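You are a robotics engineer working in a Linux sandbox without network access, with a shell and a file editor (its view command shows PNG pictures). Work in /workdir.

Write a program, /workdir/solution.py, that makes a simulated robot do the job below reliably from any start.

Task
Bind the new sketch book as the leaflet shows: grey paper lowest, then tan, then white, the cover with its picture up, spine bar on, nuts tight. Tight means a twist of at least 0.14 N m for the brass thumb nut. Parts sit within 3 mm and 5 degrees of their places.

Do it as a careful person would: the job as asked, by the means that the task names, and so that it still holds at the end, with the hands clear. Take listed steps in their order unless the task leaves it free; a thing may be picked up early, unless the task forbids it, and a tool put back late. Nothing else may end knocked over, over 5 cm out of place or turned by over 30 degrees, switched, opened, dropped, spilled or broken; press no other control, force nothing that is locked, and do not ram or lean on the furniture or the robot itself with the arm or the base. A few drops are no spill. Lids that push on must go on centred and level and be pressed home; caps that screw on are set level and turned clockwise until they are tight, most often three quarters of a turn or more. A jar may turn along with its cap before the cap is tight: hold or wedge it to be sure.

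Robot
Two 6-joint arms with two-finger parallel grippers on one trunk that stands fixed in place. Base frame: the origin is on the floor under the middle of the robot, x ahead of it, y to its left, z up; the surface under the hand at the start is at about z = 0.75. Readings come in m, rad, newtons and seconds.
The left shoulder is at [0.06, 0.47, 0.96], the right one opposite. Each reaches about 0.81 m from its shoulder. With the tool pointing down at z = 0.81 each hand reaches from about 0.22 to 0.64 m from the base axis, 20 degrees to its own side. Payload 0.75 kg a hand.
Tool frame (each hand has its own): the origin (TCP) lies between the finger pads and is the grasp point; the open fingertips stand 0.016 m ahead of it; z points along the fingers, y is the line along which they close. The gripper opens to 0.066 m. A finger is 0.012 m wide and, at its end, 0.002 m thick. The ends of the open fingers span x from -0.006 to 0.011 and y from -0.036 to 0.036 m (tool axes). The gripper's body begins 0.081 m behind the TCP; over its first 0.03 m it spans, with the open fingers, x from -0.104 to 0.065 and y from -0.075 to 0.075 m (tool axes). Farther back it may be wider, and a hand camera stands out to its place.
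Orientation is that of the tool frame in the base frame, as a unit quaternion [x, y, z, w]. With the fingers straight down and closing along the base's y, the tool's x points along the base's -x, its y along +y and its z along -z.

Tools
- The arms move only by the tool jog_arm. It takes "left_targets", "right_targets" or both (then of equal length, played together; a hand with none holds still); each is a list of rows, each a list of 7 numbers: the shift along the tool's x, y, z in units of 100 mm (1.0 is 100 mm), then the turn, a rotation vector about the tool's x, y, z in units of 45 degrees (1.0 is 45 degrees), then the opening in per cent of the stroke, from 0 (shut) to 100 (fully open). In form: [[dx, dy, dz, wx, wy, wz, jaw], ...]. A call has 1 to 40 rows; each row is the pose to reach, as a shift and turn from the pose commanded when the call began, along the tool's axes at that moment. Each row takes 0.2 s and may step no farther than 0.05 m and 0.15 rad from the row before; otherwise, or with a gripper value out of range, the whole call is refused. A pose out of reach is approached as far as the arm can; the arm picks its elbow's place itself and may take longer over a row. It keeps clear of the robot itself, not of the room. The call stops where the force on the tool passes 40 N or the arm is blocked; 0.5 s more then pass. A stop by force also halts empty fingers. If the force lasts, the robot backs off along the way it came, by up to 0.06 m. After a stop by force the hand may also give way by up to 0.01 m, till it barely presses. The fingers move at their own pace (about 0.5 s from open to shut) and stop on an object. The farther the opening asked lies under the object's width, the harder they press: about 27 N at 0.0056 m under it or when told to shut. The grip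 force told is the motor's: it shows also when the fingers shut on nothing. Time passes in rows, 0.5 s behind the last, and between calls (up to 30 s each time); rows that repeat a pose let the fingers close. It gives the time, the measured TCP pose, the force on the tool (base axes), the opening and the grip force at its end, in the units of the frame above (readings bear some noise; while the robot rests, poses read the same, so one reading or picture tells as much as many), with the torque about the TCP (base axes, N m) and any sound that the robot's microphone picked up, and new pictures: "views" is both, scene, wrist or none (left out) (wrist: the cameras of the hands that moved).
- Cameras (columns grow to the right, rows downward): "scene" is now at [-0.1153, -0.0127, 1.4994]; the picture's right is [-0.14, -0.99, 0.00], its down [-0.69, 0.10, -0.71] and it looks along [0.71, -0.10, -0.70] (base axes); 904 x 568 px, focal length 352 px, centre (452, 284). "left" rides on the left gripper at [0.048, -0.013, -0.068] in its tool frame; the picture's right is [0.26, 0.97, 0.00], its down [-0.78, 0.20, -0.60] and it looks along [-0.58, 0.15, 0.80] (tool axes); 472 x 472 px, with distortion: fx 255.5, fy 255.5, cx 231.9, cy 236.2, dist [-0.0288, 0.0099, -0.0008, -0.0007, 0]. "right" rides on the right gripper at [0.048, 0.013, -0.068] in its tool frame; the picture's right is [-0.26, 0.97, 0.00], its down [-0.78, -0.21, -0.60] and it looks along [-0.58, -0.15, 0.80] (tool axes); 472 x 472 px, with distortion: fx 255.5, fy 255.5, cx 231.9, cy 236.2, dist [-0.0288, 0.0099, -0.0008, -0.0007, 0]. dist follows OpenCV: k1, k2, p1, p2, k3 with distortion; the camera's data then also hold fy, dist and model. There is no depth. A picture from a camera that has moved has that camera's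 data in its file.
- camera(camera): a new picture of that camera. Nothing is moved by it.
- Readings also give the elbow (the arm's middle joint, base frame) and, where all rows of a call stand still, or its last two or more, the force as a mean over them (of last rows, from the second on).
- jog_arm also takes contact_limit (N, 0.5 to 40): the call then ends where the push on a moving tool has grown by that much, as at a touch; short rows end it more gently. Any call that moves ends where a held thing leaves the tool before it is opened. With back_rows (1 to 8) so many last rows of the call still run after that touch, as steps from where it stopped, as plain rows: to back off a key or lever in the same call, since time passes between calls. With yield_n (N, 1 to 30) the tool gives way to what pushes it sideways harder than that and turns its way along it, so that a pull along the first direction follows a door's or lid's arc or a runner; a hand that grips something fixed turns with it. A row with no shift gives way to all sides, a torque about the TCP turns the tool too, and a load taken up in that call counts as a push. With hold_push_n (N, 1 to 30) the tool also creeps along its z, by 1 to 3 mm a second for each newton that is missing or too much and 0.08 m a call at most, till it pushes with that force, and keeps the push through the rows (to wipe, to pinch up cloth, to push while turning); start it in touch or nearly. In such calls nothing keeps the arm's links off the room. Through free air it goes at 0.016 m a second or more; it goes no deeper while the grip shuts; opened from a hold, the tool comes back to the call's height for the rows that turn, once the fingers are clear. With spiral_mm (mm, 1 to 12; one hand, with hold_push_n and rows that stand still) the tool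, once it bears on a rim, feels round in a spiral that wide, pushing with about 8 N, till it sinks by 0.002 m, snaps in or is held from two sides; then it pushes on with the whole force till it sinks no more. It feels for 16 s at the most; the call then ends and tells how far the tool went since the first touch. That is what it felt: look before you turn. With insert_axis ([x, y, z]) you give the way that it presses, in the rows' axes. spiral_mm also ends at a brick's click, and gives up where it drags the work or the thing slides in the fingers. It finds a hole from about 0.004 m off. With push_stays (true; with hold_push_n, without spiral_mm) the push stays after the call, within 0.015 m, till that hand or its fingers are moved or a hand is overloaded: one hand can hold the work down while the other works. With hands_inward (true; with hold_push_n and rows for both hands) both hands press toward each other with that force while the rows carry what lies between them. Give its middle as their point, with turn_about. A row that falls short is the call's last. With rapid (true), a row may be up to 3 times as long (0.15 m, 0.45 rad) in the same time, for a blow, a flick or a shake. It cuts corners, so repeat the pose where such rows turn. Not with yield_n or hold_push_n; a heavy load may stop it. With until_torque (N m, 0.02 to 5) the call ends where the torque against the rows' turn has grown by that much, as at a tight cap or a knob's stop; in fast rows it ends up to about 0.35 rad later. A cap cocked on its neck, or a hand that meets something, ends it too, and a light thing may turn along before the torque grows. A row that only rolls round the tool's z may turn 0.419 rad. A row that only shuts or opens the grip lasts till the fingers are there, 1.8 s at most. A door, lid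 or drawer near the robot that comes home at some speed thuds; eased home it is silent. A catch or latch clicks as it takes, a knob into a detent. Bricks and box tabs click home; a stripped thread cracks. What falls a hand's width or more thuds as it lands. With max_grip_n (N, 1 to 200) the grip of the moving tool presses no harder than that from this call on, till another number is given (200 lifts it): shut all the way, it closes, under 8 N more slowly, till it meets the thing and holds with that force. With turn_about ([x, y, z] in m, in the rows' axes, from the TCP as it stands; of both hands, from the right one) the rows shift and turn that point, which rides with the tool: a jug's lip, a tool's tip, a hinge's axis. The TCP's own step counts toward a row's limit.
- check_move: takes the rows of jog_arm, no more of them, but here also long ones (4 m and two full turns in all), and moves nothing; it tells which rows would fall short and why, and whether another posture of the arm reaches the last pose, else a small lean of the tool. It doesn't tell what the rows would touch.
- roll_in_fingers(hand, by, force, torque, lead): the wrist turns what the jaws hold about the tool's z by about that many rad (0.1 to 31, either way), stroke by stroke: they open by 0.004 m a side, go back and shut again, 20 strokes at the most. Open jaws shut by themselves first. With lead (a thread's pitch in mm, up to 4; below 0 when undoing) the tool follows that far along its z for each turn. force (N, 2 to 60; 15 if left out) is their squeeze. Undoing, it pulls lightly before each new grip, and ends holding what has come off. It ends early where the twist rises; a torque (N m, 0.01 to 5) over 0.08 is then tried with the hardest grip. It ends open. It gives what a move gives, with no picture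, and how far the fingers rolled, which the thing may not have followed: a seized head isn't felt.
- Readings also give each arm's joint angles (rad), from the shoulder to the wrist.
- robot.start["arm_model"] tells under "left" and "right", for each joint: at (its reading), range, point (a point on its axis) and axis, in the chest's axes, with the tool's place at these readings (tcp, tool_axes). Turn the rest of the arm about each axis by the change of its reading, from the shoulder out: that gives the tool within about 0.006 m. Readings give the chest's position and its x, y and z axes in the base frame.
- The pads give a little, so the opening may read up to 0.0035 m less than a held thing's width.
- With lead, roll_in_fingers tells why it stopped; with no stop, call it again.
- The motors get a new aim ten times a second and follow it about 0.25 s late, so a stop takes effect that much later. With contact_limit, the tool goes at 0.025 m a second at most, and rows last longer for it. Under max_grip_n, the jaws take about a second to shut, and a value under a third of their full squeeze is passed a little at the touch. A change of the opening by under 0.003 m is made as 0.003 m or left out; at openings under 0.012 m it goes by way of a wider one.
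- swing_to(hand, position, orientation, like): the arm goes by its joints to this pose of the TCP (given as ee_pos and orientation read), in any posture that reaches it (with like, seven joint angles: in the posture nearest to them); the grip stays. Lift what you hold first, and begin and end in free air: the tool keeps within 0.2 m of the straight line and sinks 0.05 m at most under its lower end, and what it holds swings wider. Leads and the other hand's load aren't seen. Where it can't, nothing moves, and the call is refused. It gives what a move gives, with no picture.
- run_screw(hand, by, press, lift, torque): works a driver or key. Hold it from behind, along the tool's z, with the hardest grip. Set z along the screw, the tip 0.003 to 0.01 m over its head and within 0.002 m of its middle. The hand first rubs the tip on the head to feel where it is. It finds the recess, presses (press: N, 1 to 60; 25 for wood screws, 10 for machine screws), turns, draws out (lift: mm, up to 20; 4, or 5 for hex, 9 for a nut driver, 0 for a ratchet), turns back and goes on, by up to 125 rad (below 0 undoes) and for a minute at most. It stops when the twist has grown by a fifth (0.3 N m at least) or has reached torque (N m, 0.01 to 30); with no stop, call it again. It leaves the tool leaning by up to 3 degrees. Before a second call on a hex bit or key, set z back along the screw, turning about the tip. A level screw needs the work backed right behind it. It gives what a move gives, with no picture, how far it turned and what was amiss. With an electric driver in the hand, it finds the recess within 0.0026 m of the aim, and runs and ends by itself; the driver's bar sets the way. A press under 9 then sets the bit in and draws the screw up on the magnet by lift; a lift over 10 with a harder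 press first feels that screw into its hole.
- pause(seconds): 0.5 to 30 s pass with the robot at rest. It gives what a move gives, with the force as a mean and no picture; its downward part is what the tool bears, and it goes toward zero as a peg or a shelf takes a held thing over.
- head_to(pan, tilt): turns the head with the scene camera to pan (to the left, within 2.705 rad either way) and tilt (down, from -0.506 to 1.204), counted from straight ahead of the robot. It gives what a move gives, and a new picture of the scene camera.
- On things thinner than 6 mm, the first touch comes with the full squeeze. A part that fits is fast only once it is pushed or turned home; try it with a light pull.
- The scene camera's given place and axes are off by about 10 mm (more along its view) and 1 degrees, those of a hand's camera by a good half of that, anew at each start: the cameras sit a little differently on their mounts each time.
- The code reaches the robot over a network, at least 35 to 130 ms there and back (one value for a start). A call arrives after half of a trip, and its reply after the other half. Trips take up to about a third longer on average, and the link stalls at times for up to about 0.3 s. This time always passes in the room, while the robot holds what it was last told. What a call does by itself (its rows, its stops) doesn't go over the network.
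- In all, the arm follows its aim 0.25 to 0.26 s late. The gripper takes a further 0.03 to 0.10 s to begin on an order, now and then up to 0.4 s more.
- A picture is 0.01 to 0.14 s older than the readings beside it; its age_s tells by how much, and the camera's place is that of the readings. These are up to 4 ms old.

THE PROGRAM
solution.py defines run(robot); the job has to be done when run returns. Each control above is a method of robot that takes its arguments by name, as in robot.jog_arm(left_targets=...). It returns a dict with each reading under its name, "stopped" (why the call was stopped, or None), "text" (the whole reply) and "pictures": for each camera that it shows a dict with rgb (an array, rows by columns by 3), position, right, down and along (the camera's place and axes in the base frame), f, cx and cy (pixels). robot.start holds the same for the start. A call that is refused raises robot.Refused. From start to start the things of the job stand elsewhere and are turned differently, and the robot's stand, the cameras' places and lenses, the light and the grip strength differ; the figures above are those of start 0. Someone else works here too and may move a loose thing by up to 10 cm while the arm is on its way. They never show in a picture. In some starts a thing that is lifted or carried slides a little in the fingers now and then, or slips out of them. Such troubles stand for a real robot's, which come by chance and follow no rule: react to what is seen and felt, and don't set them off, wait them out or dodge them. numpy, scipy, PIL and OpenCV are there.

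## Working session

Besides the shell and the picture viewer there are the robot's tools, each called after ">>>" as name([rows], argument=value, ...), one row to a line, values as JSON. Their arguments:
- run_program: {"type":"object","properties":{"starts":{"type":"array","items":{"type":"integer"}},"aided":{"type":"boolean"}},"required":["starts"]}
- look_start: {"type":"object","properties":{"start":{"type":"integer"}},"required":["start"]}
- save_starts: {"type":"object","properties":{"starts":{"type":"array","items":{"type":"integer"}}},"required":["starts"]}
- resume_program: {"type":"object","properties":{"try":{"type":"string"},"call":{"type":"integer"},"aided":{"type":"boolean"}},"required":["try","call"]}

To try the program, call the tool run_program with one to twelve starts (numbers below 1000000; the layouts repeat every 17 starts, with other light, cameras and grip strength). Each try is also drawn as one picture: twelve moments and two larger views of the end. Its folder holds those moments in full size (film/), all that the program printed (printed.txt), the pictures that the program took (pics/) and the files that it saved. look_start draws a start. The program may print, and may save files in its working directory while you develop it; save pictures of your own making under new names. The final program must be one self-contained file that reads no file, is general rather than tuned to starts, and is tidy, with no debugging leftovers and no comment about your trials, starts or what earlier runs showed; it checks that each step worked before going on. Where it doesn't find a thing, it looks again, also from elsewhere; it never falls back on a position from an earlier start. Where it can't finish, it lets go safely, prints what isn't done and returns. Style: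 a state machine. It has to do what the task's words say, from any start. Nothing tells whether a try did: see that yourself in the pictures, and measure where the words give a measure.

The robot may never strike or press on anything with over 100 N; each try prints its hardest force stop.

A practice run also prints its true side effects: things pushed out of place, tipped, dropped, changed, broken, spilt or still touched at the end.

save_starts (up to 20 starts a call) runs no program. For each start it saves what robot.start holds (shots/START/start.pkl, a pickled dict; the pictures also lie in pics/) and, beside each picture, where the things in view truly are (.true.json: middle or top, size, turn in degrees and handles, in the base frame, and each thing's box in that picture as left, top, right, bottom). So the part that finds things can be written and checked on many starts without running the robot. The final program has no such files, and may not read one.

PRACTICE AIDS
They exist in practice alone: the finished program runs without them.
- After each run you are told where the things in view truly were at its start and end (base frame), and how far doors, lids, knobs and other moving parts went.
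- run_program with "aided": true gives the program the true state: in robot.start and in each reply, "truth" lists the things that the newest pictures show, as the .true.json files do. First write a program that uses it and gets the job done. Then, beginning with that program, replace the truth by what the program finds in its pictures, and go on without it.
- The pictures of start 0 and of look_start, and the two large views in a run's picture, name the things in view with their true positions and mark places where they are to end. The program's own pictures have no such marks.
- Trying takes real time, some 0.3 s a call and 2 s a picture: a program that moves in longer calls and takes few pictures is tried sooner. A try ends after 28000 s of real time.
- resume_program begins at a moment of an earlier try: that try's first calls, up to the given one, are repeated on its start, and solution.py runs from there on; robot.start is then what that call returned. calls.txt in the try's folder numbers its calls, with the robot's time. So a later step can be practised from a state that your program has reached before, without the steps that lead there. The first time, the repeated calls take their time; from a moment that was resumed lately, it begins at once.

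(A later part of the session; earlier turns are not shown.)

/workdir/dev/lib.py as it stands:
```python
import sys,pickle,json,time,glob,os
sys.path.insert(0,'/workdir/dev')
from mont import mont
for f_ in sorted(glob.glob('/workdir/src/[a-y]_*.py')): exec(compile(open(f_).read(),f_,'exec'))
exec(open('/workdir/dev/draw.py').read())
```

```bash
cd /workdir && sed -n 288,470p src/h_job.py
```

```text
                aside = rot(Z * 2.4 * stalls) @ X * 0.0008 * math.sqrt(stalls // 2)
            miss = norm((holes - aside)[:, :2], axis=1).max()
            if miss < 0.0015 or high < -0.002:
                aim = max(high - 0.005, -0.008)
            else:
                aim = 0.004 if miss > 0.003 else min(max(high, 0.001), 0.003)
            hand.move(self.on_post(0, TIP_Z + aim) @ pose(aside) @ tilt @ self.held, step=0.01)
        raise Trouble(f"the {self.part.name} doesn't go onto the posts")

    def release_plate(self):
        """Opens as far as the lower finger stays off the stack, and draws the fingers out sideways.

        The cover lies so high that it would tip off a post that way, so the fingers leave it over its free end.
        """
        hand = self.right
        over = (hand.tool @ shifted(z=0.016))[:2, 3] + np.array(COVER.size[:2]) / 2
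        hand.grip(np.clip(2 * (hand.tool[2, 3] - self.stack_z - 0.5 * over[0]), 0.018, STROKE), rows=4)
        self.held = None
        out = (shifted(y=-over[1] - 0.025) if self.part is COVER else shifted(x=-over[0] - 0.018)) @ hand.tool
        hand.move(out, step=0.008)
        hand.withdraw(shifted(-0.01, 0, 0.05) @ out, shifted(-0.01, 0, 0.22) @ out @ turned(Z, -45), step=0.035)
        return self.check_part

    def wipe_plate(self):
        """Wipes a plate that has swivelled onto the jig's rim back into its place."""
        here, there = (apply(T, [0, -0.08, self.part.size[2]]) for T in (self.loose, self.on_post(0, self.stack_z)))
        self.nudge(here, np.array([np.clip(3 * (there[0] - here[0]), -0.006, 0.006), -0.004, -0.007]))
        raise Trouble(f"the {self.part.name} had to be wiped into its place")

    def check_part(self):
        """Looks whether the part lies flat in its place."""
        part = self.part
        for T in (WATCH, SIDE_VIEW, shifted(-0.03, 0, 0.04) @ WATCH):
            self.watch_from(T)
            lying = [part.solid.at(self.on_post(0, self.stack_z))]
            view = self.bearings(self.left, 600 * (part is BAR), lying)
            self.find_posts(view, lying)
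            seat = self.on_post(0, self.stack_z)
            fit = find(view, [part.solid], self.scenery(), seat, spread([0.001, 0.002, 0.004], [2, 2, 1]))
            miss = inv(seat) @ fit.place
            say('seated', tw(miss), round(fit.share, 2))
            if part in PLATES and not shows_colour(view, self.scenery() + lying, part.colour, self.stack[-1].colour):
                continue
            if fit.share > 0.6 and norm(miss[:2, 3]) < 0.003 and abs(miss[2, 3]) < 0.0025 and lean(miss) < 1.3 + (part is BAR):
                break
            if fit.share > 0.7 and part in PLATES and miss[2, 3] > 0.001:
                self.loose = fit.place
                return self.retake_plate if (miss @ part.hold)[2, 3] > 0.014 else self.wipe_plate
        else:
            if part is BAR:
                return self.find_bar
            raise Trouble(f"the {part.name} doesn't lie in its place")
        fit = find(view, [part.solid], self.scenery(), seat, spread([0.0007, 0.0007, 0], [0, 0, 0.7]), 0)
        if part is COVER and not shows_picture(view, fit.place):
            print("The cover's picture isn't up.")
            return self.give_up
        self.stack.append(part.solid.at(inv(self.book) @ fit.place))
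        return self.take_plate if self.part in PLATES else self.find_bar if self.part else self.find_nuts

    # ---- states: the spine bar

    def find_bar(self):
        self.right.go([np.r_[0.2, self.right.angles[1:]]])
        for view in self.lookouts():
            self.spots, self.loose = self.loose_nuts(view), spot_bar(view, self.scenery())
            if self.loose is not None:
                return self.take_bar
        raise Trouble("the spine bar isn't found")

    def take_bar(self):
        hand, options = self.left, []
        for end, pitch in itertools.product((0, 180), range(-35, 30, 5)):
            hold = turned(Y, pitch) @ DOWN @ shifted(-0.004, 0, -0.014)
            if hand.stretch(self.on_post(0, TIP_Z + 0.02) @ hold) < REACH:
                bar = self.loose @ turned(Z, end)
                options.append((abs(pitch + 10 + 10 * self.change) + abs(heading(bar)), bar @ hold))
        grasp = self.choose(options, BAR_OPENING)
        if grasp is None:
            raise Trouble("the hand has no room to take the spine bar")
        bar = self.loose @ turned(Z, 180 * ((inv(self.loose) @ grasp)[0, 0] > 0))
        hold = inv(bar) @ grasp
        self.travel(grasp @ shifted(z=-0.035), BAR_OPENING)
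        for back in (0.012, 0):
            view = self.bearings(hand, 1500, [BAR.solid.at(bar)])
            fit = find(view, [BAR.solid], self.scenery(), bar, spread([0.002, 0.002, 0.001], 1))
            say('bar', tw(bar), tw(fit.place), round(fit.share, 2))
            if fit.share < 0.55:
                raise Trouble("the spine bar isn't where it was seen")
            bar = fit.place
            hand.move(bar @ hold @ shifted(z=-back), step=0.015)
        hand.settle(bar @ hold, 0.0015)
        hand.grip(0)
        say('width', hand.width)
        if not hand.holds(BAR.size[1]):
            raise Trouble("the spine bar isn't between the fingers")
        self.held = inv(bar) @ hand.tool
        return self.carry_bar

    def carry_bar(self):
        self.travel(self.on_post(0, TIP_Z + 0.015) @ self.held)
        self.watch_part(wide=True)
        return self.thread_part

    def release_bar(self):
        hand = self.left
        hand.move(self.on_post(0, self.stack_z + 0.004) @ self.held, step=0.005)
        hand.grip(BAR_OPENING)
        self.held = None
        hand.withdraw(hand.tool @ shifted(z=-0.05))
        return self.check_part

    # ---- states: fetching a nut

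    def find_nuts(self):
        self.spots = []
        for count, view in enumerate(self.lookouts()):
            self.spots += [p for p in self.loose_nuts(view) if all(norm(p - q) > 0.02 for q in self.spots)]
            if len(self.spots) >= len(self.free_posts) and count >= self.troubles % 4:
                break
        say('spots', np.round(self.spots, 3).tolist())
        if not self.spots:
            raise Trouble("no loose nut is found")
        self.spots.sort(key=lambda p: self.left.stretch(pose(p) @ DOWN))
        self.spots.insert(0, self.spots.pop(self.troubles % len(self.spots)))
        return self.study_nut

    def nut_views(self, spot, turn_wanted, earlier):
        """Poses for a close picture of a nut, cheapest where it is in plain sight from a new side."""
        for turn, height, pitch in itertools.product(range(-120, 121, 15), (0.05, 0.07, 0.09), range(0, -41, -10)):
            T = pose(spot) @ turned(Z, self.left.outwards(spot) + turn) @ turned(Y, pitch) @ DOWN @ shifted(0.035, 0, -height)
            eye = (T @ self.left.mount)[:3, 3]
            if self.left.stretch(T) < REACH and all(norm(np.cross(unit(eye - spot), unit(other - spot))) > 0.3 for other in earlier):
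                yield abs(turn - turn_wanted) + 1000 * height + 0.5 * abs(pitch) + 800 * self.hidden(spot, eye), T

    def study_nut(self):
        """Looks at the first loose nut from two sides to see how it lies."""
        hand, sights = self.left, []
        for side in (-1, 1):
            spot, earlier = self.spots[0], [view.pose[:3, 3] for view, _ in sights]
            T = self.choose(self.nut_views(spot, 55 * side + 30 * self.change, earlier), STROKE, spot)
            if T is None:
                raise Trouble("the hand has no room to look at a nut")
            self.travel(T, STROKE)
            view = self.bearings(hand, 1500)
            self.spots[0] = min(self.loose_nuts(view), key=lambda p: norm(p - spot), default=spot + 1)
            if norm(self.spots[0] - spot) > 0.025:
                raise Trouble("a nut isn't where it was seen")
            sights.append((view, self.spots[0]))
        self.loose = resting_nut(sights, self.scenery())
        if self.loose is None:
            raise Trouble("it isn't plain how a nut lies")
        return self.take_nut

    def over_nut(self, nut, tips):
        """The left tool's pose round a nut with its tips at a height, leaning as far as the arm's reach needs."""
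        head = apply(nut, [0, 0, 0.002])
        for pitch in range(30):
            T = (pose(head) @ turned(Z, self.left.outwards(head)) @ turned(Y, -pitch) @ DOWN
                 @ shifted(z=head[2] - tips - 0.016 - 0.0001 * pitch))
            if self.left.stretch(T) < REACH:
                break
        return T

    def nut_grasps(self, slants):
        """Grasps of the nut, cheapest where it needs the least turning before it can go on the farthest free post."""
        wanted = -lean(self.over_nut(self.on_post(max(self.free_posts), ON_TIP_Z + HOVER), ON_TIP_Z + HOVER) @ DOWN)
        tilt, head = lean(self.loose), apply(self.loose, [0, 0, 0.002])
        outwards, top = self.left.outwards(head), math.atan2(self.loose[1, 2], self.loose[0, 2]) / DEG
        ways = [(top, tilt), (top + 180, -tilt)] if 10 < tilt < 170 else [(outwards + turn, tilt) for turn in range(-170, 171, 10)]
        for (way, tilt), pitch, slant in itertools.product(ways, range(-40, 39, 2), slants):
            cost = 0.03 * abs((way - outwards - 60 * self.change + 180) % 360 - 180) + 10 * abs(slant)
            if abs(tilt) < 10:
                cost += abs(pitch - wanted) + 10 * (pitch > wanted + 0.5)
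            else:
                cost += 2 * max(0, abs(pitch - tilt) - 39) + 0.1 * max(abs(pitch), abs(pitch - tilt)) + 3 * (pitch < -20)
            yield cost, pose(head) @ turned(Z, way) @ turned(Y, pitch) @ turned(X, slant) @ DOWN @ shifted(-0.003, 0, -0.012)

    def sight_nut(self):
        """Corrects the loose nut's pose by a picture. Returns whether it shows there."""
        fit = find_nut(self.bearings(self.left, 1000), self.scenery(), self.loose, samples=300)
        say('nut', tw(inv(self.loose) @ fit.place), round(fit.share, 2))
        if fit.share > 0.45:
            self.loose = fit.place
```

```bash
cd /workdir && ls runs | tail -30 && grep -v "^    fit" runs/051_start49/log.txt | awk '$1+0>=170 && $1+0<=280' | cut -c1-200 | head -120; head -5 runs/051_start49/log.txt
```

```text
047_start47
048_start0
048_start1
048_start10
048_start11
048_start2
048_start3
048_start4
048_start5
048_start6
048_start7
048_start8
048_start9
049_start11
050_start36
050_start39
050_start43
050_start45
050_start47
050_start48
050_start49
050_start50
050_start51
050_start52
050_start53
050_start54
051_start35
051_start49
051_start53
reg
[0 0s] == find_board
[6 9s]      truth back[0.425, -0.095, 0.804] y-90.0 t0 spin[0.415, 0.08, 0.776] y-90.0 t0 bras[0.399, 0.193, 0.769] y-132.0 t0 bras[0.548, 0.192, 0.769] y-8.0 t0 bras[0.271, 0.026, 0.769] y164.0 t0
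    fit 0 v1 s 8 solids share 0.79 n 402 cost 6.8 moved [-48.8 -94.9 18.2 | -0.5 -0.7 0.9]
[7 9s]      truth back[0.425, -0.095, 0.804] y-90.0 t0 spin[0.415, 0.08, 0.776] y-90.0 t0 bras[0.399, 0.193, 0.769] y-132.0 t0 bras[0.548, 0.192, 0.769] y-8.0 t0 bras[0.271, 0.026, 0.769] y164.0 t0
    fit 1 v2 l 2 solids share 1.00 n 105 cost 2.1 moved [3.6 4.9 -0.2 | 0.2 -0.3 0.3]
```

```bash
cd /workdir && grep -v "^    fit" runs/051_start49/log.txt | grep -v "truth back" | awk -F'[][ ]' '$2+0>=165 && $2+0<=280' | cut -c1-220 | head -120; cat dev/x10.py; cat dev/z_debug.py
```

```text
[166 222s] posts [-0.5 -0.1 0.0 | 0.0 -0.0 -0.0] 0.37
[166 222s] seated [-0.5 -1.7 0.2 | 1.2 0.2 -0.4] 0.8
[166 222s] == find_nuts
[169 228s] spots [[-0.154, 0.12, 0.007], [-0.025, 0.289, 0.007], [0.125, 0.288, 0.007]]
[169 228s] == study_nut
[176 243s] rest {0: np.float64(0.86), 40: np.float64(0.67), 85: np.float64(0.48), 180: np.float64(0.29)} [-25.9 288.4   6.2] [0. 0. 1.] tri [-25.9 288.3   8.6]
[176 243s] == take_nut
[180 251s] nut [0.0 -0.2 0.4 | -0.0 0.0 -0.0] 0.72
[182 253s] nut [-0.7 0.1 0.4 | -0.0 0.0 0.0] 0.7
[185 256s] width 0.0197
[186 256s] nut [0.1 0.4 0.3 | -0.0 -0.0 0.0] 0.75
[186 256s] in hand [-0.7 -0.1 0.9 | -0.0 -0.2 0.2] [ 4.3  0.1 13. ] pitch 14
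[186 256s] == carry_nut
[189 261s] == seat_nut
[190 261s]    slid [-0.2 -0.1 -0.3 | 0.0 0.0 0.0] 0.66
[190 261s] posts [1.7 -2.4 0.0 | 0.0 -0.0 -0.0] 0.41
[192 263s]    slid [-0.2 -0.1 0.1 | -0.0 0.0 0.0] 0.75
[192 263s] nut-post [ 0.8 -2.7 10.4] aim 8.0 [-9.7, 11.6, -1.3] across 8.7 along -6.3
[194 264s]    slid [0.0 -0.2 0.3 | 0.0 0.0 0.0] 0.71
[194 264s] nut-post [ 0.8 -1.2  8.2] aim 8.0 [11.2, -13.4, -1.8] across 6.4 along -5.3
[196 265s]    slid [0.1 0.8 0.5 | -0.0 0.0 -0.0] 0.7
[196 265s] nut-post [-0.7  2.1 -1.6] aim -2.0 [2.8, -2.5, 2.0] across 2.7 along 0.1
[198 267s]    slid [-0.3 -0.2 0.1 | 0.0 0.0 0.0] 0.75
[198 267s] nut-post [-0.3  1.6 -1.4] aim -2.0 [-8.5, 11.5, 0.1] across 2.1 along 0.4
[200 268s]    slid [-0.0 -0.0 0.1 | -0.0 -0.0 0.0] 0.74
[200 268s] nut-post [ 0.   0.2 -1.5] aim -2.0 [-8.8, 11.6, 0.2] across 1.1 along 1.1
[202 270s] == turn_nut
[204 272s] book [1.7 -4.6 0.0 | 0.0 0.0 -0.0] 0.93
[204 272s]   post [1.5 3.9 -0.5 | -0.0 0.0 -0.0] 0.1 0.094
[204 272s] TROUBLE the nut isn't seen on its post
[204 272s] == recover
[206 276s] == take_up
[206 276s] == check_posts
[209 284s] book [1.8 -3.0 0.0 | -0.0 0.0 0.3] 0.45
[209 284s]   post [0.3 0.5 -10.1 | -0.0 -0.0 0.0] 0.25 0.045
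[209 284s]   post [-0.0 0.3 -4.9 | -0.0 -0.0 0.0] 0.25 0.012
[209 284s]   post [0.1 0.2 -2.0 | -0.0 -0.0 0.0] 0.09 0.083
[209 284s] on posts {} {} {}
[209 284s] == find_nuts
[214 293s] spots [[-0.154, 0.12, 0.007], [0.053, 0.175, 0.007], [0.124, 0.287, 0.007]]
[214 293s] == study_nut
[221 306s] rest {0: np.float64(0.78), 40: np.float64(0.67), 85: np.float64(0.5), 180: np.float64(0.24)} [122.9 288.8   6.2] [-0. -0.  1.] tri [123.7 289.1   6.7]
[221 306s] == take_nut
[225 314s] nut [-0.7 -1.1 -0.4 | -0.0 0.0 0.0] 0.79
[227 315s] nut [-0.3 -0.3 0.5 | 0.0 0.0 0.0] 0.73
[234 322s] width 0.019
[235 322s] nut [-0.1 0.5 0.2 | 0.0 0.0 -0.0] 0.79
[235 322s] in hand [-0.5 0.1 2.5 | -0.2 0.2 -0.2] [ 4.  -0.2 11.4] pitch 16
[235 322s] == carry_nut
[238 328s] == seat_nut
[239 328s]    slid [0.2 0.1 -0.0 | -0.0 0.0 -0.0] 0.71
[239 328s] posts [1.5 -4.7 0.0 | -0.0 0.0 -0.2] 0.63
[241 330s]    slid [0.1 0.2 0.5 | 0.0 0.0 -0.0] 0.73
[241 330s] nut-post [-0.1 -0.5  9.5] aim 8.0 [-9.6, 10.7, -0.6] across 6.7 along -6.7
[243 332s]    slid [-0.5 0.3 -0.2 | -0.0 -0.0 -0.0] 0.43
[243 332s]    slid wide [0.3 0.2 0.5 | 9.7 10.2 -0.4] 0.76
[243 332s] nut-post [ 2.8 -1.8  1.5] aim -2.0 [8.1, -9.3, 8.8] across 3.4 along 1.3
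[245 334s]    not placed
[245 334s]    slid [0.4 -0.6 -0.7 | -0.0 -0.0 0.0] 0.78
[245 334s] nut-post [ 3.2 -0.4  2.6] aim -2.0 [8.5, -7.6, -0.2] across 4.1 along 1.0
[247 336s]    slid [0.4 -0.7 -0.5 | 0.0 -0.0 0.0] 0.77
[247 336s] nut-post [ 3.5 -2.2  0.9] aim -2.0 [4.6, -3.7, 9.6] across 2.9 along 3.1
[249 338s]    slid [-0.9 1.5 0.5 | 0.0 -0.0 0.0] 0.75
[249 338s] nut-post [-4.9  3.2  2.5] aim 8.0 [2.2, -2.2, -4.4] across 1.1 along -6.3
[251 339s]    slid [-0.5 0.0 0.3 | 0.0 0.0 0.0] 0.74
[251 339s] nut-post [-2.2  1.   4.8] aim 8.0 [-6.0, 7.2, 1.1] across 2.8 along -4.7
[253 340s]    slid [-1.7 -0.2 0.0 | -0.0 0.0 -0.0] 0.75
[253 340s] nut-post [-2.7 -1.2  6.1] aim 8.0 [-6.5, 7.5, 0.3] across 4.9 along -4.6
[255 341s]    slid [-0.4 0.3 0.1 | -0.0 -0.0 0.0] 0.74
[255 341s] nut-post [ 0.1 -0.5  7.5] aim 8.0 [-6.4, 6.5, 0.1] across 6.5 along -3.8
[257 343s]    not placed
[257 343s]    slid [1.3 0.4 -0.2 | 0.0 -0.0 0.0] 0.66
[257 343s] nut-post [ 3.5 -0.7  1.4] aim -2.0 [2.7, -2.1, 10.9] across 3.2 along 2.0
[259 345s]    slid [0.7 -1.1 -0.4 | -0.0 -0.0 0.0] 0.65
[259 345s] nut-post [ 3.7 -2.6  0.6] aim -2.0 [4.8, -1.7, 8.4] across 2.9 along 3.5
[261 346s]    not placed
[261 346s]    slid [1.0 0.3 -0.5 | 0.0 0.0 0.0] 0.69
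[261 346s] nut-post [-1.  -1.5  6.8] aim 8.0 [6.2, -9.0, -3.0] across 5.9 along -3.7
[263 348s]    slid [-0.6 -0.7 -0.3 | -0.0 -0.0 0.0] 0.63
[263 348s] nut-post [-1.6 -0.7  6.9] aim 8.0 [7.5, -10.3, -2.3] across 5.5 along -4.5
[265 349s]    slid [0.9 0.1 0.1 | -0.0 -0.0 -0.0] 0.64
[265 349s] nut-post [0.2 0.6 7. ] aim 8.0 [-1.0, 0.5, -4.2] across 5.8 along -4.0
[267 350s]    not placed
[267 350s]    slid [0.1 0.3 -0.0 | 0.0 -0.0 0.0] 0.64
[267 350s] nut-post [2.3 0.2 0.1] aim -2.0 [0.2, 1.0, 6.9] across 1.8 along 1.4
[269 354s] == turn_nut
[272 357s] book [1.5 -3.2 0.0 | 0.0 0.0 -0.2] 0.85
[272 357s]   post [4.0 2.1 -0.7 | 0.0 0.0 -0.0] 0.13 0.091
[272 357s] TROUBLE the nut isn't seen on its post
[272 357s] == recover
[274 360s] == take_up
[274 360s] == check_posts
[277 369s] book [-0.1 -3.1 0.0 | 0.0 0.0 -0.0] 0.34
[277 369s]   post [0.0 0.0 -0.8 | 0.0 -0.0 0.0] 0.05 0.004
[277 369s]   post [-0.3 0.2 -4.6 | 0.0 -0.0 0.0] 0.23 0.009
[277 369s]   post [0.3 0.3 -2.0 | 0.0 -0.0 0.0] 0.1 0.074
[277 369s] on posts {} {} {}
[277 369s] == find_nuts
# each nut is seated several times; after a short first stroke a light pull shows whether the thread has caught
class Test(Job):
    def truth_gap(self):
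        t=self.link.call('camera',camera='left')['truth']
        z=max(x['centre'][2] for x in t if x['name'][:4]=='bras'); bar=[x['centre'][2] for x in t if x['name'][:4]=='spin']
        return round((z-(bar[0] if bar else 0.811))*1000),max(x['tilt'] for x in t if x['name'][:4]=='bras' and x['centre'][2]>0.8)
    def turn_nut(self):
        hand=self.left
        self.rounds=getattr(self,'rounds',Counter()); self.rounds[self.post]+=1
        if self.rounds[self.post]>6:
            if self.heights[self.post]>ON_TIP_Z-0.001: return Job.turn_nut(self)
            self.firm[self.post]=5; self.post=None
            if not self.free_posts: return None
            return self.find_nuts
        self.grip_nut(-LONG_STROKE/2,0.003,0.001)
        hand.roll(2.0,0.3); report(self,'turned 2.0 firm 0 height 64')
        z=hand.tool[2,3]; hand.move(shifted(z=0.005)@hand.tool); gap=self.truth_gap()
        say('PULL',self.post,'lean %.0f'%lean(hand.tool@DOWN),'rose %.1f'%((hand.tool[2,3]-z)*1000),gap)
        hand.move(shifted(z=z-hand.tool[2,3])@hand.tool)
        self.leave_nut()
        self.heights[self.post]=ON_TIP_Z-0.001
        self.grip_nut(2.9,0.0073,0.003)
        hand.roll(-2.9,0.3); hand.grip(0)
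        self.held=inv(self.on_post(self.post,ON_TIP_Z))@hand.tool
        hand.move(shifted(z=0.004)@hand.tool); 
        gap=self.truth_gap()
        if gap[0]<17:
            say('STILL ON',gap); hand.move(shifted(z=-0.004)@hand.tool); self.leave_nut(); self.rounds[self.post]=9; self.heights[self.post]=ON_TIP_Z; self.held=None; return self.turn_nut
        del self.heights[self.post]
        hand.move(shifted(-0.01,0.02,0.035)@hand.tool)
        hand.move(self.on_post(self.post,ON_TIP_Z+HOVER)@self.held)
        return self.seat_nut
def run(robot):
    job=Test(robot); DBG['link']=job.link; truth_hook()
    try: job.run()
    finally: dump()
import pickle,time,os
np.set_printoptions(precision=4,suppress=True,linewidth=170)
def tw(T):
    t=to_twist(T); return '[%s | %s]'%(' '.join('%.1f'%x for x in t[:3]*1000),' '.join('%.1f'%x for x in t[3:]/DEG))
DBG=dict(n=0,fits=[],link=None,moves=[])
_view=Link.view
def view_(self,camera):
    v=_view(self,camera); DBG['n']+=1; v.n=DBG['n']; v.cam=camera; DBG['link']=self
    pickle.dump(dict(rgb=v.rgb,focal=v.focal,centre=v.centre,dist=v.dist,pose=v.pose),open('v%03d.pkl'%v.n,'wb')); return v
Link.view=view_
_call=Link.call
def call_(self,name,**kw):
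    DBG['calls']=DBG.get('calls',0)+1
    r=_call(self,name,**kw)
    if r.get('stopped'): say('   STOPPED',name,r['stopped'])
    if 'sound' in r['text'] or 'heard' in r['text']: say('   SOUND',[l for l in r['text'].split('\n') if 'sound' in l or 'heard' in l])
    return r
Link.call=call_
_locate=locate
def plain(s): return (s.corners,) if isinstance(s,Finger) else (s.place,s.size,s.colour,s.round,s.holes)
def locate(view,model,others,guess,sigma,*a,**k):
    fit=_locate(view,model,others,guess,sigma,*a,**k)
    n=getattr(view,'n',0)
    if not hasattr(view,'saved'):
        view.saved=True; pickle.dump(dict(rgb=view.rgb,focal=view.focal,centre=view.centre,dist=view.dist,pose=view.pose),open('v%03d.pkl'%n,'wb'))
    DBG['fits'].append(dict(n=n,model=[plain(s) for s in model],others=[plain(s) for s in others],guess=guess,sigma=sigma,pose=view.pose,place=fit.place.copy(),share=fit.share,mask=np.packbits(view.mask),a=a,k=k))
    if True: (print if DBG.get('verbose',False) else DBG.setdefault('log',[]).append)('    fit %d v%d %s %d solids share %.2f n %d cost %.1f moved %s'%(len(DBG['fits'])-1,n,getattr(view,'cam','')[:1],len(model),fit.share,fit.count,fit.cost,tw(inv(guess)@fit.place)))
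    return fit
_play=Hand.play
def play_(self,commands):
    q0,c0=self.angles,self.command.copy(); r=_play(self,commands)
    DBG['moves'].append(dict(side=self.side,q0=q0,c0=c0,q=self.angles,c=self.command.copy(),n=len(commands),t=self.link.now['time_s'],w=self.width)); return r
Hand.play=play_
def dump():
    open('log.txt','w').write('\n'.join(DBG.get('log',[]))+'\n')
    pickle.dump(DBG.get('truths',{}),open('truths.pkl','wb')); pickle.dump(DBG['fits'],open('fits.pkl','wb')); pickle.dump(DBG['moves'],open('moves.pkl','wb'))
def say(*a): DBG.setdefault('log',[]).append(' '.join(map(str,('[%d %.0fs]'%(DBG.get('calls',0),DBG['link'].now['time_s'] if DBG['link'] else 0),*a))))
def debug_stop(state):
    DBG['nstates']=DBG.get('nstates',0)+1
    if state.__name__ in DBG.get('until',()) or DBG['nstates']>=DBG.get('maxn',9999):
        save_state(state.__self__,state.__name__); return True
def report(self,what):
    h,n=self.left,self.link.now
    say('  ',what,'tip',((inv(self.on_post(self.post,0))@h.tool@shifted(z=0.016))[:3,3]*1000).round(1),'lean %.1f'%lean(h.tool@DOWN),'j6 %.2f'%h.angles[5],'w %.1f'%(h.width*1000),n['left_finger_force'],'F',n['left_wrist_force'],'Tz %.2f'%np.dot(n['left_torque'],-h.tool[:3,2]))
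def state_of(job):
    return dict(book=job.book,rack=job.rack,stack=[plain(p) for p in job.stack],held=job.held,hands={h.side:{k:v for k,v in h.__dict__.items() if k!='link'} for h in(job.left,job.right)},extra={k:v for k,v in job.__dict__.items() if k not in('link','left','right','book','rack','stack','held') and not callable(v)})
def restore(job,s):
    job.book,job.rack,job.held=s['book'],s['rack'],s['held']; job.stack=[Solid(*t) for t in s['stack']]
    job.__dict__.update(s['extra'])
    for h in(job.left,job.right): h.__dict__.update(s['hands'][h.side])
def save_state(job,name):
    pickle.dump((state_of(job),name),open('state%03d.pkl'%DBG.get('calls',0),'wb'))
def truth_hook():
    call=Link.call
    def c2(self,name,**kw):
        r=call(self,name,**kw)
        if name=='camera' and r.get('truth') and DBG.get('truth',True):
            DBG.setdefault('truths',{})[DBG['n']+1]=r['truth']
            say('     truth',' '.join('%s%s y%s t%s'%(x['name'][:4],x['centre'],x['yaw'],x['tilt']) for x in r['truth'] if x['name'][:4] in DBG.get('show',('bras','back','spin'))))
        return r
    Link.call=c2
```

```bash
cd /workdir && grep -v "^    fit" runs/051_start49/log.txt | awk -F'[][ ]' '$2+0>=186 && $2+0<=210' | cut -c1-230 | sed 's/spin\[[^b]*//' ; grep "^    fit" runs/051_start49/log.txt | grep -E " v(9[0-9]|10[0-9]) " | head -40; cat dev/show.py | head -50
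```

```text
[186 256s]      truth back[0.425, -0.1, 0.804] y-90.0 t0 bras[0.4, 0.193, 0.769] y-132.0 t0 bras[0.548, 0.192, 0.769] y-8.0 t0 bras[0.271, 0.026, 0.769] y164.0 t0
[186 256s] nut [0.1 0.4 0.3 | -0.0 -0.0 0.0] 0.75
[186 256s] in hand [-0.7 -0.1 0.9 | -0.0 -0.2 0.2] [ 4.3  0.1 13. ] pitch 14
[186 256s] == carry_nut
[189 261s] == seat_nut
[190 261s]      truth back[0.425, -0.1, 0.804] y-90.0 t0 bras[0.47, -0.013, 0.844] y-142.0 t0 bras[0.548, 0.192, 0.769] y-8.0 t0 bras[0.271, 0.026, 0.769] y164.0 t0
[190 261s]    slid [-0.2 -0.1 -0.3 | 0.0 0.0 0.0] 0.66
[190 261s] posts [1.7 -2.4 0.0 | 0.0 -0.0 -0.0] 0.41
[192 263s]      truth back[0.425, -0.1, 0.804] y-90.0 t0 bras[0.474, -0.018, 0.844] y-142.0 t1 bras[0.548, 0.192, 0.769] y-8.0 t0 bras[0.271, 0.026, 0.769] y164.0 t0
[192 263s]    slid [-0.2 -0.1 0.1 | -0.0 0.0 0.0] 0.75
[192 263s] nut-post [ 0.8 -2.7 10.4] aim 8.0 [-9.7, 11.6, -1.3] across 8.7 along -6.3
[194 264s]      truth back[0.425, -0.1, 0.804] y-90.0 t0 bras[0.474, -0.016, 0.842] y-142.0 t1 bras[0.548, 0.192, 0.769] y-8.0 t0 bras[0.271, 0.026, 0.769] y164.0 t0
[194 264s]    slid [0.0 -0.2 0.3 | 0.0 0.0 0.0] 0.71
[194 264s] nut-post [ 0.8 -1.2  8.2] aim 8.0 [11.2, -13.4, -1.8] across 6.4 along -5.3
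[196 265s]      truth back[0.425, -0.1, 0.804] y-90.0 t0 bras[0.473, -0.013, 0.83] y-142.0 t0 bras[0.548, 0.192, 0.769] y-8.0 t0 bras[0.271, 0.026, 0.769] y164.0 t0
[196 265s]    slid [0.1 0.8 0.5 | -0.0 0.0 -0.0] 0.7
[196 265s] nut-post [-0.7  2.1 -1.6] aim -2.0 [2.8, -2.5, 2.0] across 2.7 along 0.1
[198 267s]      truth back[0.425, -0.1, 0.804] y-90.0 t0 bras[0.474, -0.014, 0.83] y-142.0 t0 bras[0.548, 0.192, 0.769] y-8.0 t0 bras[0.271, 0.026, 0.769] y164.0 t0
[198 267s]    slid [-0.3 -0.2 0.1 | 0.0 0.0 0.0] 0.75
[198 267s] nut-post [-0.3  1.6 -1.4] aim -2.0 [-8.5, 11.5, 0.1] across 2.1 along 0.4
[200 268s]      truth back[0.425, -0.1, 0.804] y-90.0 t0 bras[0.474, -0.016, 0.83] y-142.0 t0 bras[0.548, 0.192, 0.769] y-8.0 t0 bras[0.271, 0.026, 0.769] y164.0 t0
[200 268s]    slid [-0.0 -0.0 0.1 | -0.0 -0.0 0.0] 0.74
[200 268s] nut-post [ 0.   0.2 -1.5] aim -2.0 [-8.8, 11.6, 0.2] across 1.1 along 1.1
[202 270s] == turn_nut
[204 272s]      truth back[0.425, -0.1, 0.804] y-90.0 t0 bras[0.477, 0.08, 0.769] y128.0 t0 bras[0.548, 0.192, 0.769] y-8.0 t0 bras[0.271, 0.026, 0.769] y164.0 t0
[204 272s] book [1.7 -4.6 0.0 | 0.0 0.0 -0.0] 0.93
[204 272s]   post [1.5 3.9 -0.5 | -0.0 0.0 -0.0] 0.1 0.094
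[204 272s] TROUBLE the nut isn't seen on its post
[204 272s] == recover
[206 276s] == take_up
[206 276s] == check_posts
[209 284s]      truth back[0.425, -0.1, 0.804] y-90.0 t0 bras[0.477, 0.08, 0.769] y128.0 t0 bras[0.548, 0.192, 0.769] y-8.0 t0 bras[0.271, 0.026, 0.769] y164.0 t0
[209 284s] book [1.8 -3.0 0.0 | -0.0 0.0 0.3] 0.45
[209 284s]   post [0.3 0.5 -10.1 | -0.0 -0.0 0.0] 0.25 0.045
[209 284s]   post [-0.0 0.3 -4.9 | -0.0 -0.0 0.0] 0.25 0.012
[209 284s]   post [0.1 0.2 -2.0 | -0.0 -0.0 0.0] 0.09 0.083
[209 284s] on posts {} {} {}
[209 284s] == find_nuts
    fit 321 v90 l 11 solids share 0.40 n 75 cost 0.6 moved [-0.4 -0.4 0.0 | -0.0 -0.0 -0.1]
    fit 322 v90 l 2 solids share 0.75 n 82 cost 1.5 moved [-0.9 1.5 0.5 | -0.0 0.0 -0.0]
    fit 323 v91 l 11 solids share 0.41 n 77 cost 4.2 moved [0.1 -0.4 -1.4 | 0.0 0.1 -0.1]
    fit 324 v91 l 2 solids share 0.74 n 77 cost 0.2 moved [-0.5 0.0 0.3 | -0.0 0.0 0.0]
    fit 325 v92 l 11 solids share 0.41 n 71 cost 9.2 moved [1.5 0.8 -1.3 | -0.1 0.1 0.1]
    fit 326 v92 l 2 solids share 0.75 n 76 cost 1.2 moved [-1.7 -0.2 0.0 | 0.0 -0.0 -0.0]
    fit 327 v93 l 11 solids share 0.48 n 93 cost 7.4 moved [1.3 0.9 -0.5 | -0.0 0.1 -0.0]
    fit 328 v93 l 2 solids share 0.74 n 79 cost 0.1 moved [-0.4 0.3 0.1 | -0.0 0.0 -0.0]
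    fit 329 v94 l 11 solids share 0.20 n 35 cost 1.6 moved [-0.5 0.4 0.5 | -0.1 -0.0 -0.0]
    fit 330 v94 l 11 solids share 0.25 n 45 cost 0.3 moved [-0.5 0.4 0.5 | -0.1 -0.1 0.1]
    fit 331 v94 l 2 solids share 0.66 n 68 cost 0.9 moved [1.3 0.4 -0.2 | -0.0 0.0 -0.0]
    fit 332 v95 l 11 solids share 0.41 n 70 cost 8.4 moved [0.6 -0.3 -1.9 | 0.1 0.1 -0.0]
    fit 333 v95 l 2 solids share 0.65 n 67 cost 0.9 moved [0.7 -1.1 -0.4 | 0.0 0.0 -0.0]
    fit 334 v96 l 11 solids share 0.28 n 51 cost 4.4 moved [-1.2 0.5 0.4 | -0.1 -0.1 0.0]
    fit 335 v96 l 11 solids share 0.37 n 53 cost 1.2 moved [-2.1 -1.2 1.1 | -0.0 0.1 -0.0]
    fit 336 v96 l 2 solids share 0.69 n 77 cost 0.7 moved [1.0 0.3 -0.5 | -0.0 0.0 -0.0]
    fit 337 v97 l 11 solids share 0.56 n 114 cost 4.3 moved [0.9 1.2 0.2 | -0.1 0.1 0.0]
    fit 338 v97 l 2 solids share 0.63 n 71 cost 0.5 moved [-0.6 -0.7 -0.3 | 0.0 0.0 0.0]
    fit 339 v98 l 11 solids share 0.49 n 105 cost 0.6 moved [0.2 -0.2 0.1 | -0.0 0.1 0.0]
    fit 340 v98 l 2 solids share 0.64 n 73 cost 0.3 moved [0.9 0.1 0.1 | -0.0 -0.0 0.0]
    fit 341 v99 l 11 solids share 0.37 n 54 cost 5.1 moved [-1.1 -0.8 0.7 | -0.1 -0.0 -0.1]
    fit 342 v99 l 11 solids share 0.38 n 55 cost 2.0 moved [-1.5 -1.4 1.3 | -0.0 0.2 -0.1]
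    fit 343 v99 l 2 solids share 0.64 n 72 cost 0.0 moved [0.1 0.3 -0.0 | 0.0 -0.0 0.0]
    fit 344 v100 l 7 solids share 0.74 n 98 cost 6.1 moved [0.8 -2.3 1.2 | 0.0 0.3 0.1]
    fit 345 v100 l 3 solids share 0.85 n 54 cost 0.6 moved [-0.0 1.5 0.0 | -0.0 -0.0 -0.0]
    fit 346 v100 l 2 solids share 0.13 n 19 cost 9.1 moved [4.0 2.1 -0.7 | 0.0 -0.0 -0.0]
    fit 347 v101 l 12 solids share 0.52 n 180 cost 0.9 moved [1.3 2.1 1.6 | -0.2 0.0 0.0]
    fit 348 v101 l 5 solids share 0.33 n 70 cost 3.5 moved [-1.5 0.1 0.0 | 0.0 0.0 0.2]
    fit 349 v101 l 5 solids share 0.34 n 71 cost 3.7 moved [-1.5 0.1 0.0 | 0.0 0.0 0.2]
    fit 350 v101 l 2 solids share 0.05 n 5 cost 0.2 moved [0.0 0.0 -0.8 | -0.0 -0.0 -0.0]
    fit 351 v101 l 2 solids share 0.23 n 35 cost 5.6 moved [-0.3 0.2 -4.6 | -0.0 -0.0 -0.0]
    fit 352 v101 l 2 solids share 0.10 n 14 cost 1.3 moved [0.3 0.3 -2.0 | -0.0 -0.0 -0.0]
    fit 353 v102 l 11 solids share 0.96 n 274 cost 1.4 moved [0.3 -0.9 -0.6 | -0.1 0.1 0.1]
    fit 354 v103 l 11 solids share 0.88 n 206 cost 0.8 moved [0.5 -0.7 0.8 | 0.0 0.1 -0.0]
    fit 355 v104 l 11 solids share 0.69 n 167 cost 1.0 moved [0.5 -0.5 0.4 | -0.0 -0.0 0.1]
    fit 356 v105 l 11 solids share 0.77 n 140 cost 1.1 moved [0.1 0.9 -0.4 | -0.2 0.1 -0.0]
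    fit 357 v106 l 11 solids share 0.89 n 140 cost 0.7 moved [-0.0 -0.9 -0.2 | -0.0 0.1 0.1]
    fit 358 v105 l 2 solids share 0.39 n 69 cost 2.3 moved [2.3 1.1 -0.5 | 0.0 0.0 -0.0]
    fit 359 v106 l 2 solids share 0.41 n 75 cost 0.3 moved [-0.9 -0.2 0.1 | -0.0 0.0 -0.0]
    fit 360 v105 l 2 solids share 0.39 n 71 cost 0.9 moved [0.7 0.5 0.3 | -4.9 0.0 5.8]
# show.py run cols scale fit-numbers (a-b ranges) ; vN shows the raw view
exec(open('/workdir/dev/lib.py').read())
def unplain(t): return Finger(t[0]) if len(t)==1 else Solid(*t)
def getview(d,n):
    p=pickle.load(open('%s/v%03d.pkl'%(d,n),'rb')); v=View.__new__(View); v.__dict__.update(p); v._blurred={}; v.pose=p.get('pose',p.get('told')); v.mask=np.zeros(v.rgb.shape[:2],np.uint8); return v
def getfit(d,fits,k):
    f=fits[k]; v=getview(d,f['n']); v.mask=np.unpackbits(f['mask'])[:v.mask.size].reshape(v.mask.shape)
    v.pose=f.get('pose',v.pose)
    return v,[unplain(t) for t in f['model']],[unplain(t) for t in f['others']],f
def rundir(s): return sorted(glob.glob('/workdir/runs/%s*'%s))[0] if not os.path.isdir('/workdir/runs/'+s) else '/workdir/runs/'+s
if __name__=='__main__':
    d=rundir(sys.argv[1]); fits=pickle.load(open(d+'/fits.pkl','rb')); ims=[]; s=float(sys.argv[3]); crop=None
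    for a in sys.argv[4:]:
        if a[0]=='c': crop=[int(int(x)*s) for x in a[1:].split(',')]; continue
        raw=a[0]=='v'; a=a.lstrip('v'); lo,hi=(a.split('-')*2)[:2]
        for k in range(int(lo),int(hi)+1):
            if raw: im=drawv(getview(d,k),[],s); lab='v%d'%k
            else: v,m,o,f=getfit(d,fits,k); im=drawv(v,overlay(v,f['place'],m,o),s); lab='%d v%d %.2f'%(k,f['n'],f['share'])
            if crop: im=im[crop[1]:crop[3],crop[0]:crop[2]].copy()
            cv2.putText(im,lab,(3,14),0,0.5,(255,0,255),1); ims.append(im)
    mont(ims,'/workdir/v/a.png',int(sys.argv[2]))
```

```bash
cd /workdir && awk '/^\[189 /,/^\[204 /' runs/051_start49/log.txt | grep -v truth | cut -c1-150
```

```text
[189 261s] == seat_nut
    fit 224 v70 l 11 solids share 0.46 n 111 cost 6.1 moved [0.2 5.4 -4.7 | -0.5 -0.2 -0.1]
    fit 225 v70 l 2 solids share 0.66 n 68 cost 0.1 moved [-0.2 -0.1 -0.3 | 0.0 -0.0 -0.0]
[190 261s]    slid [-0.2 -0.1 -0.3 | 0.0 0.0 0.0] 0.66
    fit 226 v70 l 3 solids share 0.41 n 22 cost 15.3 moved [2.2 -2.3 -0.0 | -0.0 -0.0 0.0]
[190 261s] posts [1.7 -2.4 0.0 | 0.0 -0.0 -0.0] 0.41
    fit 227 v71 l 11 solids share 0.56 n 82 cost 0.8 moved [0.5 -0.1 -0.1 | -0.1 -0.1 -0.0]
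    fit 228 v71 l 2 solids share 0.75 n 79 cost 0.0 moved [-0.2 -0.1 0.1 | 0.0 0.0 -0.0]
[192 263s]    slid [-0.2 -0.1 0.1 | -0.0 0.0 0.0] 0.75
[192 263s] nut-post [ 0.8 -2.7 10.4] aim 8.0 [-9.7, 11.6, -1.3] across 8.7 along -6.3
    fit 229 v72 l 11 solids share 0.57 n 62 cost 2.0 moved [0.8 -0.8 0.5 | -0.0 -0.1 -0.0]
    fit 230 v72 l 2 solids share 0.71 n 74 cost 0.1 moved [0.0 -0.2 0.3 | 0.0 -0.0 0.0]
[194 264s]    slid [0.0 -0.2 0.3 | 0.0 0.0 0.0] 0.71
[194 264s] nut-post [ 0.8 -1.2  8.2] aim 8.0 [11.2, -13.4, -1.8] across 6.4 along -5.3
    fit 231 v73 l 11 solids share 0.61 n 56 cost 2.5 moved [-0.3 -1.1 0.8 | -0.0 -0.1 -0.1]
    fit 232 v73 l 2 solids share 0.70 n 77 cost 0.5 moved [0.1 0.8 0.5 | 0.0 0.0 -0.0]
[196 265s]    slid [0.1 0.8 0.5 | -0.0 0.0 -0.0] 0.7
[196 265s] nut-post [-0.7  2.1 -1.6] aim -2.0 [2.8, -2.5, 2.0] across 2.7 along 0.1
    fit 233 v74 l 11 solids share 0.64 n 73 cost 2.3 moved [0.3 -0.9 0.5 | -0.0 -0.1 -0.0]
    fit 234 v74 l 2 solids share 0.75 n 81 cost 0.1 moved [-0.3 -0.2 0.1 | 0.0 0.0 0.0]
[198 267s]    slid [-0.3 -0.2 0.1 | 0.0 0.0 0.0] 0.75
[198 267s] nut-post [-0.3  1.6 -1.4] aim -2.0 [-8.5, 11.5, 0.1] across 2.1 along 0.4
    fit 235 v75 l 11 solids share 0.67 n 81 cost 1.9 moved [0.3 -0.7 0.3 | -0.0 -0.1 -0.0]
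    fit 236 v75 l 2 solids share 0.74 n 80 cost 0.0 moved [-0.0 -0.0 0.1 | -0.0 0.0 0.0]
[200 268s]    slid [-0.0 -0.0 0.1 | -0.0 -0.0 0.0] 0.74
[200 268s] nut-post [ 0.   0.2 -1.5] aim -2.0 [-8.8, 11.6, 0.2] across 1.1 along 1.1
[202 270s] == turn_nut
```

```bash
cd /workdir && python dev/show.py 051_start49 3 1.1 224 226 227 231 235 236 && awk '/^\[180 /,/^\[189 /' runs/051_start49/log.txt | grep -v truth | cut -c1-150
```

```text
    fit 218 v67 l 11 solids share 0.91 n 87 cost 1.2 moved [0.9 0.6 -0.5 | -0.1 0.1 -0.1]
    fit 219 v67 l 2 solids share 0.72 n 142 cost 0.3 moved [0.0 -0.2 0.4 | 0.0 0.0 -0.0]
[180 251s] nut [0.0 -0.2 0.4 | -0.0 0.0 -0.0] 0.72
    fit 220 v68 l 11 solids share 0.83 n 47 cost 0.2 moved [0.3 -0.2 -0.1 | 0.0 0.0 -0.0]
    fit 221 v68 l 2 solids share 0.70 n 142 cost 0.5 moved [-0.7 0.1 0.4 | -0.0 0.0 0.0]
[182 253s] nut [-0.7 0.1 0.4 | -0.0 0.0 0.0] 0.7
[185 256s] width 0.0197
    fit 222 v69 l 11 solids share 0.83 n 44 cost 0.3 moved [-0.1 -0.2 0.2 | 0.0 0.0 -0.0]
    fit 223 v69 l 2 solids share 0.75 n 83 cost 0.2 moved [0.1 0.4 0.3 | -0.0 -0.0 -0.0]
[186 256s] nut [0.1 0.4 0.3 | -0.0 -0.0 0.0] 0.75
[186 256s] in hand [-0.7 -0.1 0.9 | -0.0 -0.2 0.2] [ 4.3  0.1 13. ] pitch 14
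[186 256s] == carry_nut
[189 261s] == seat_nut
```

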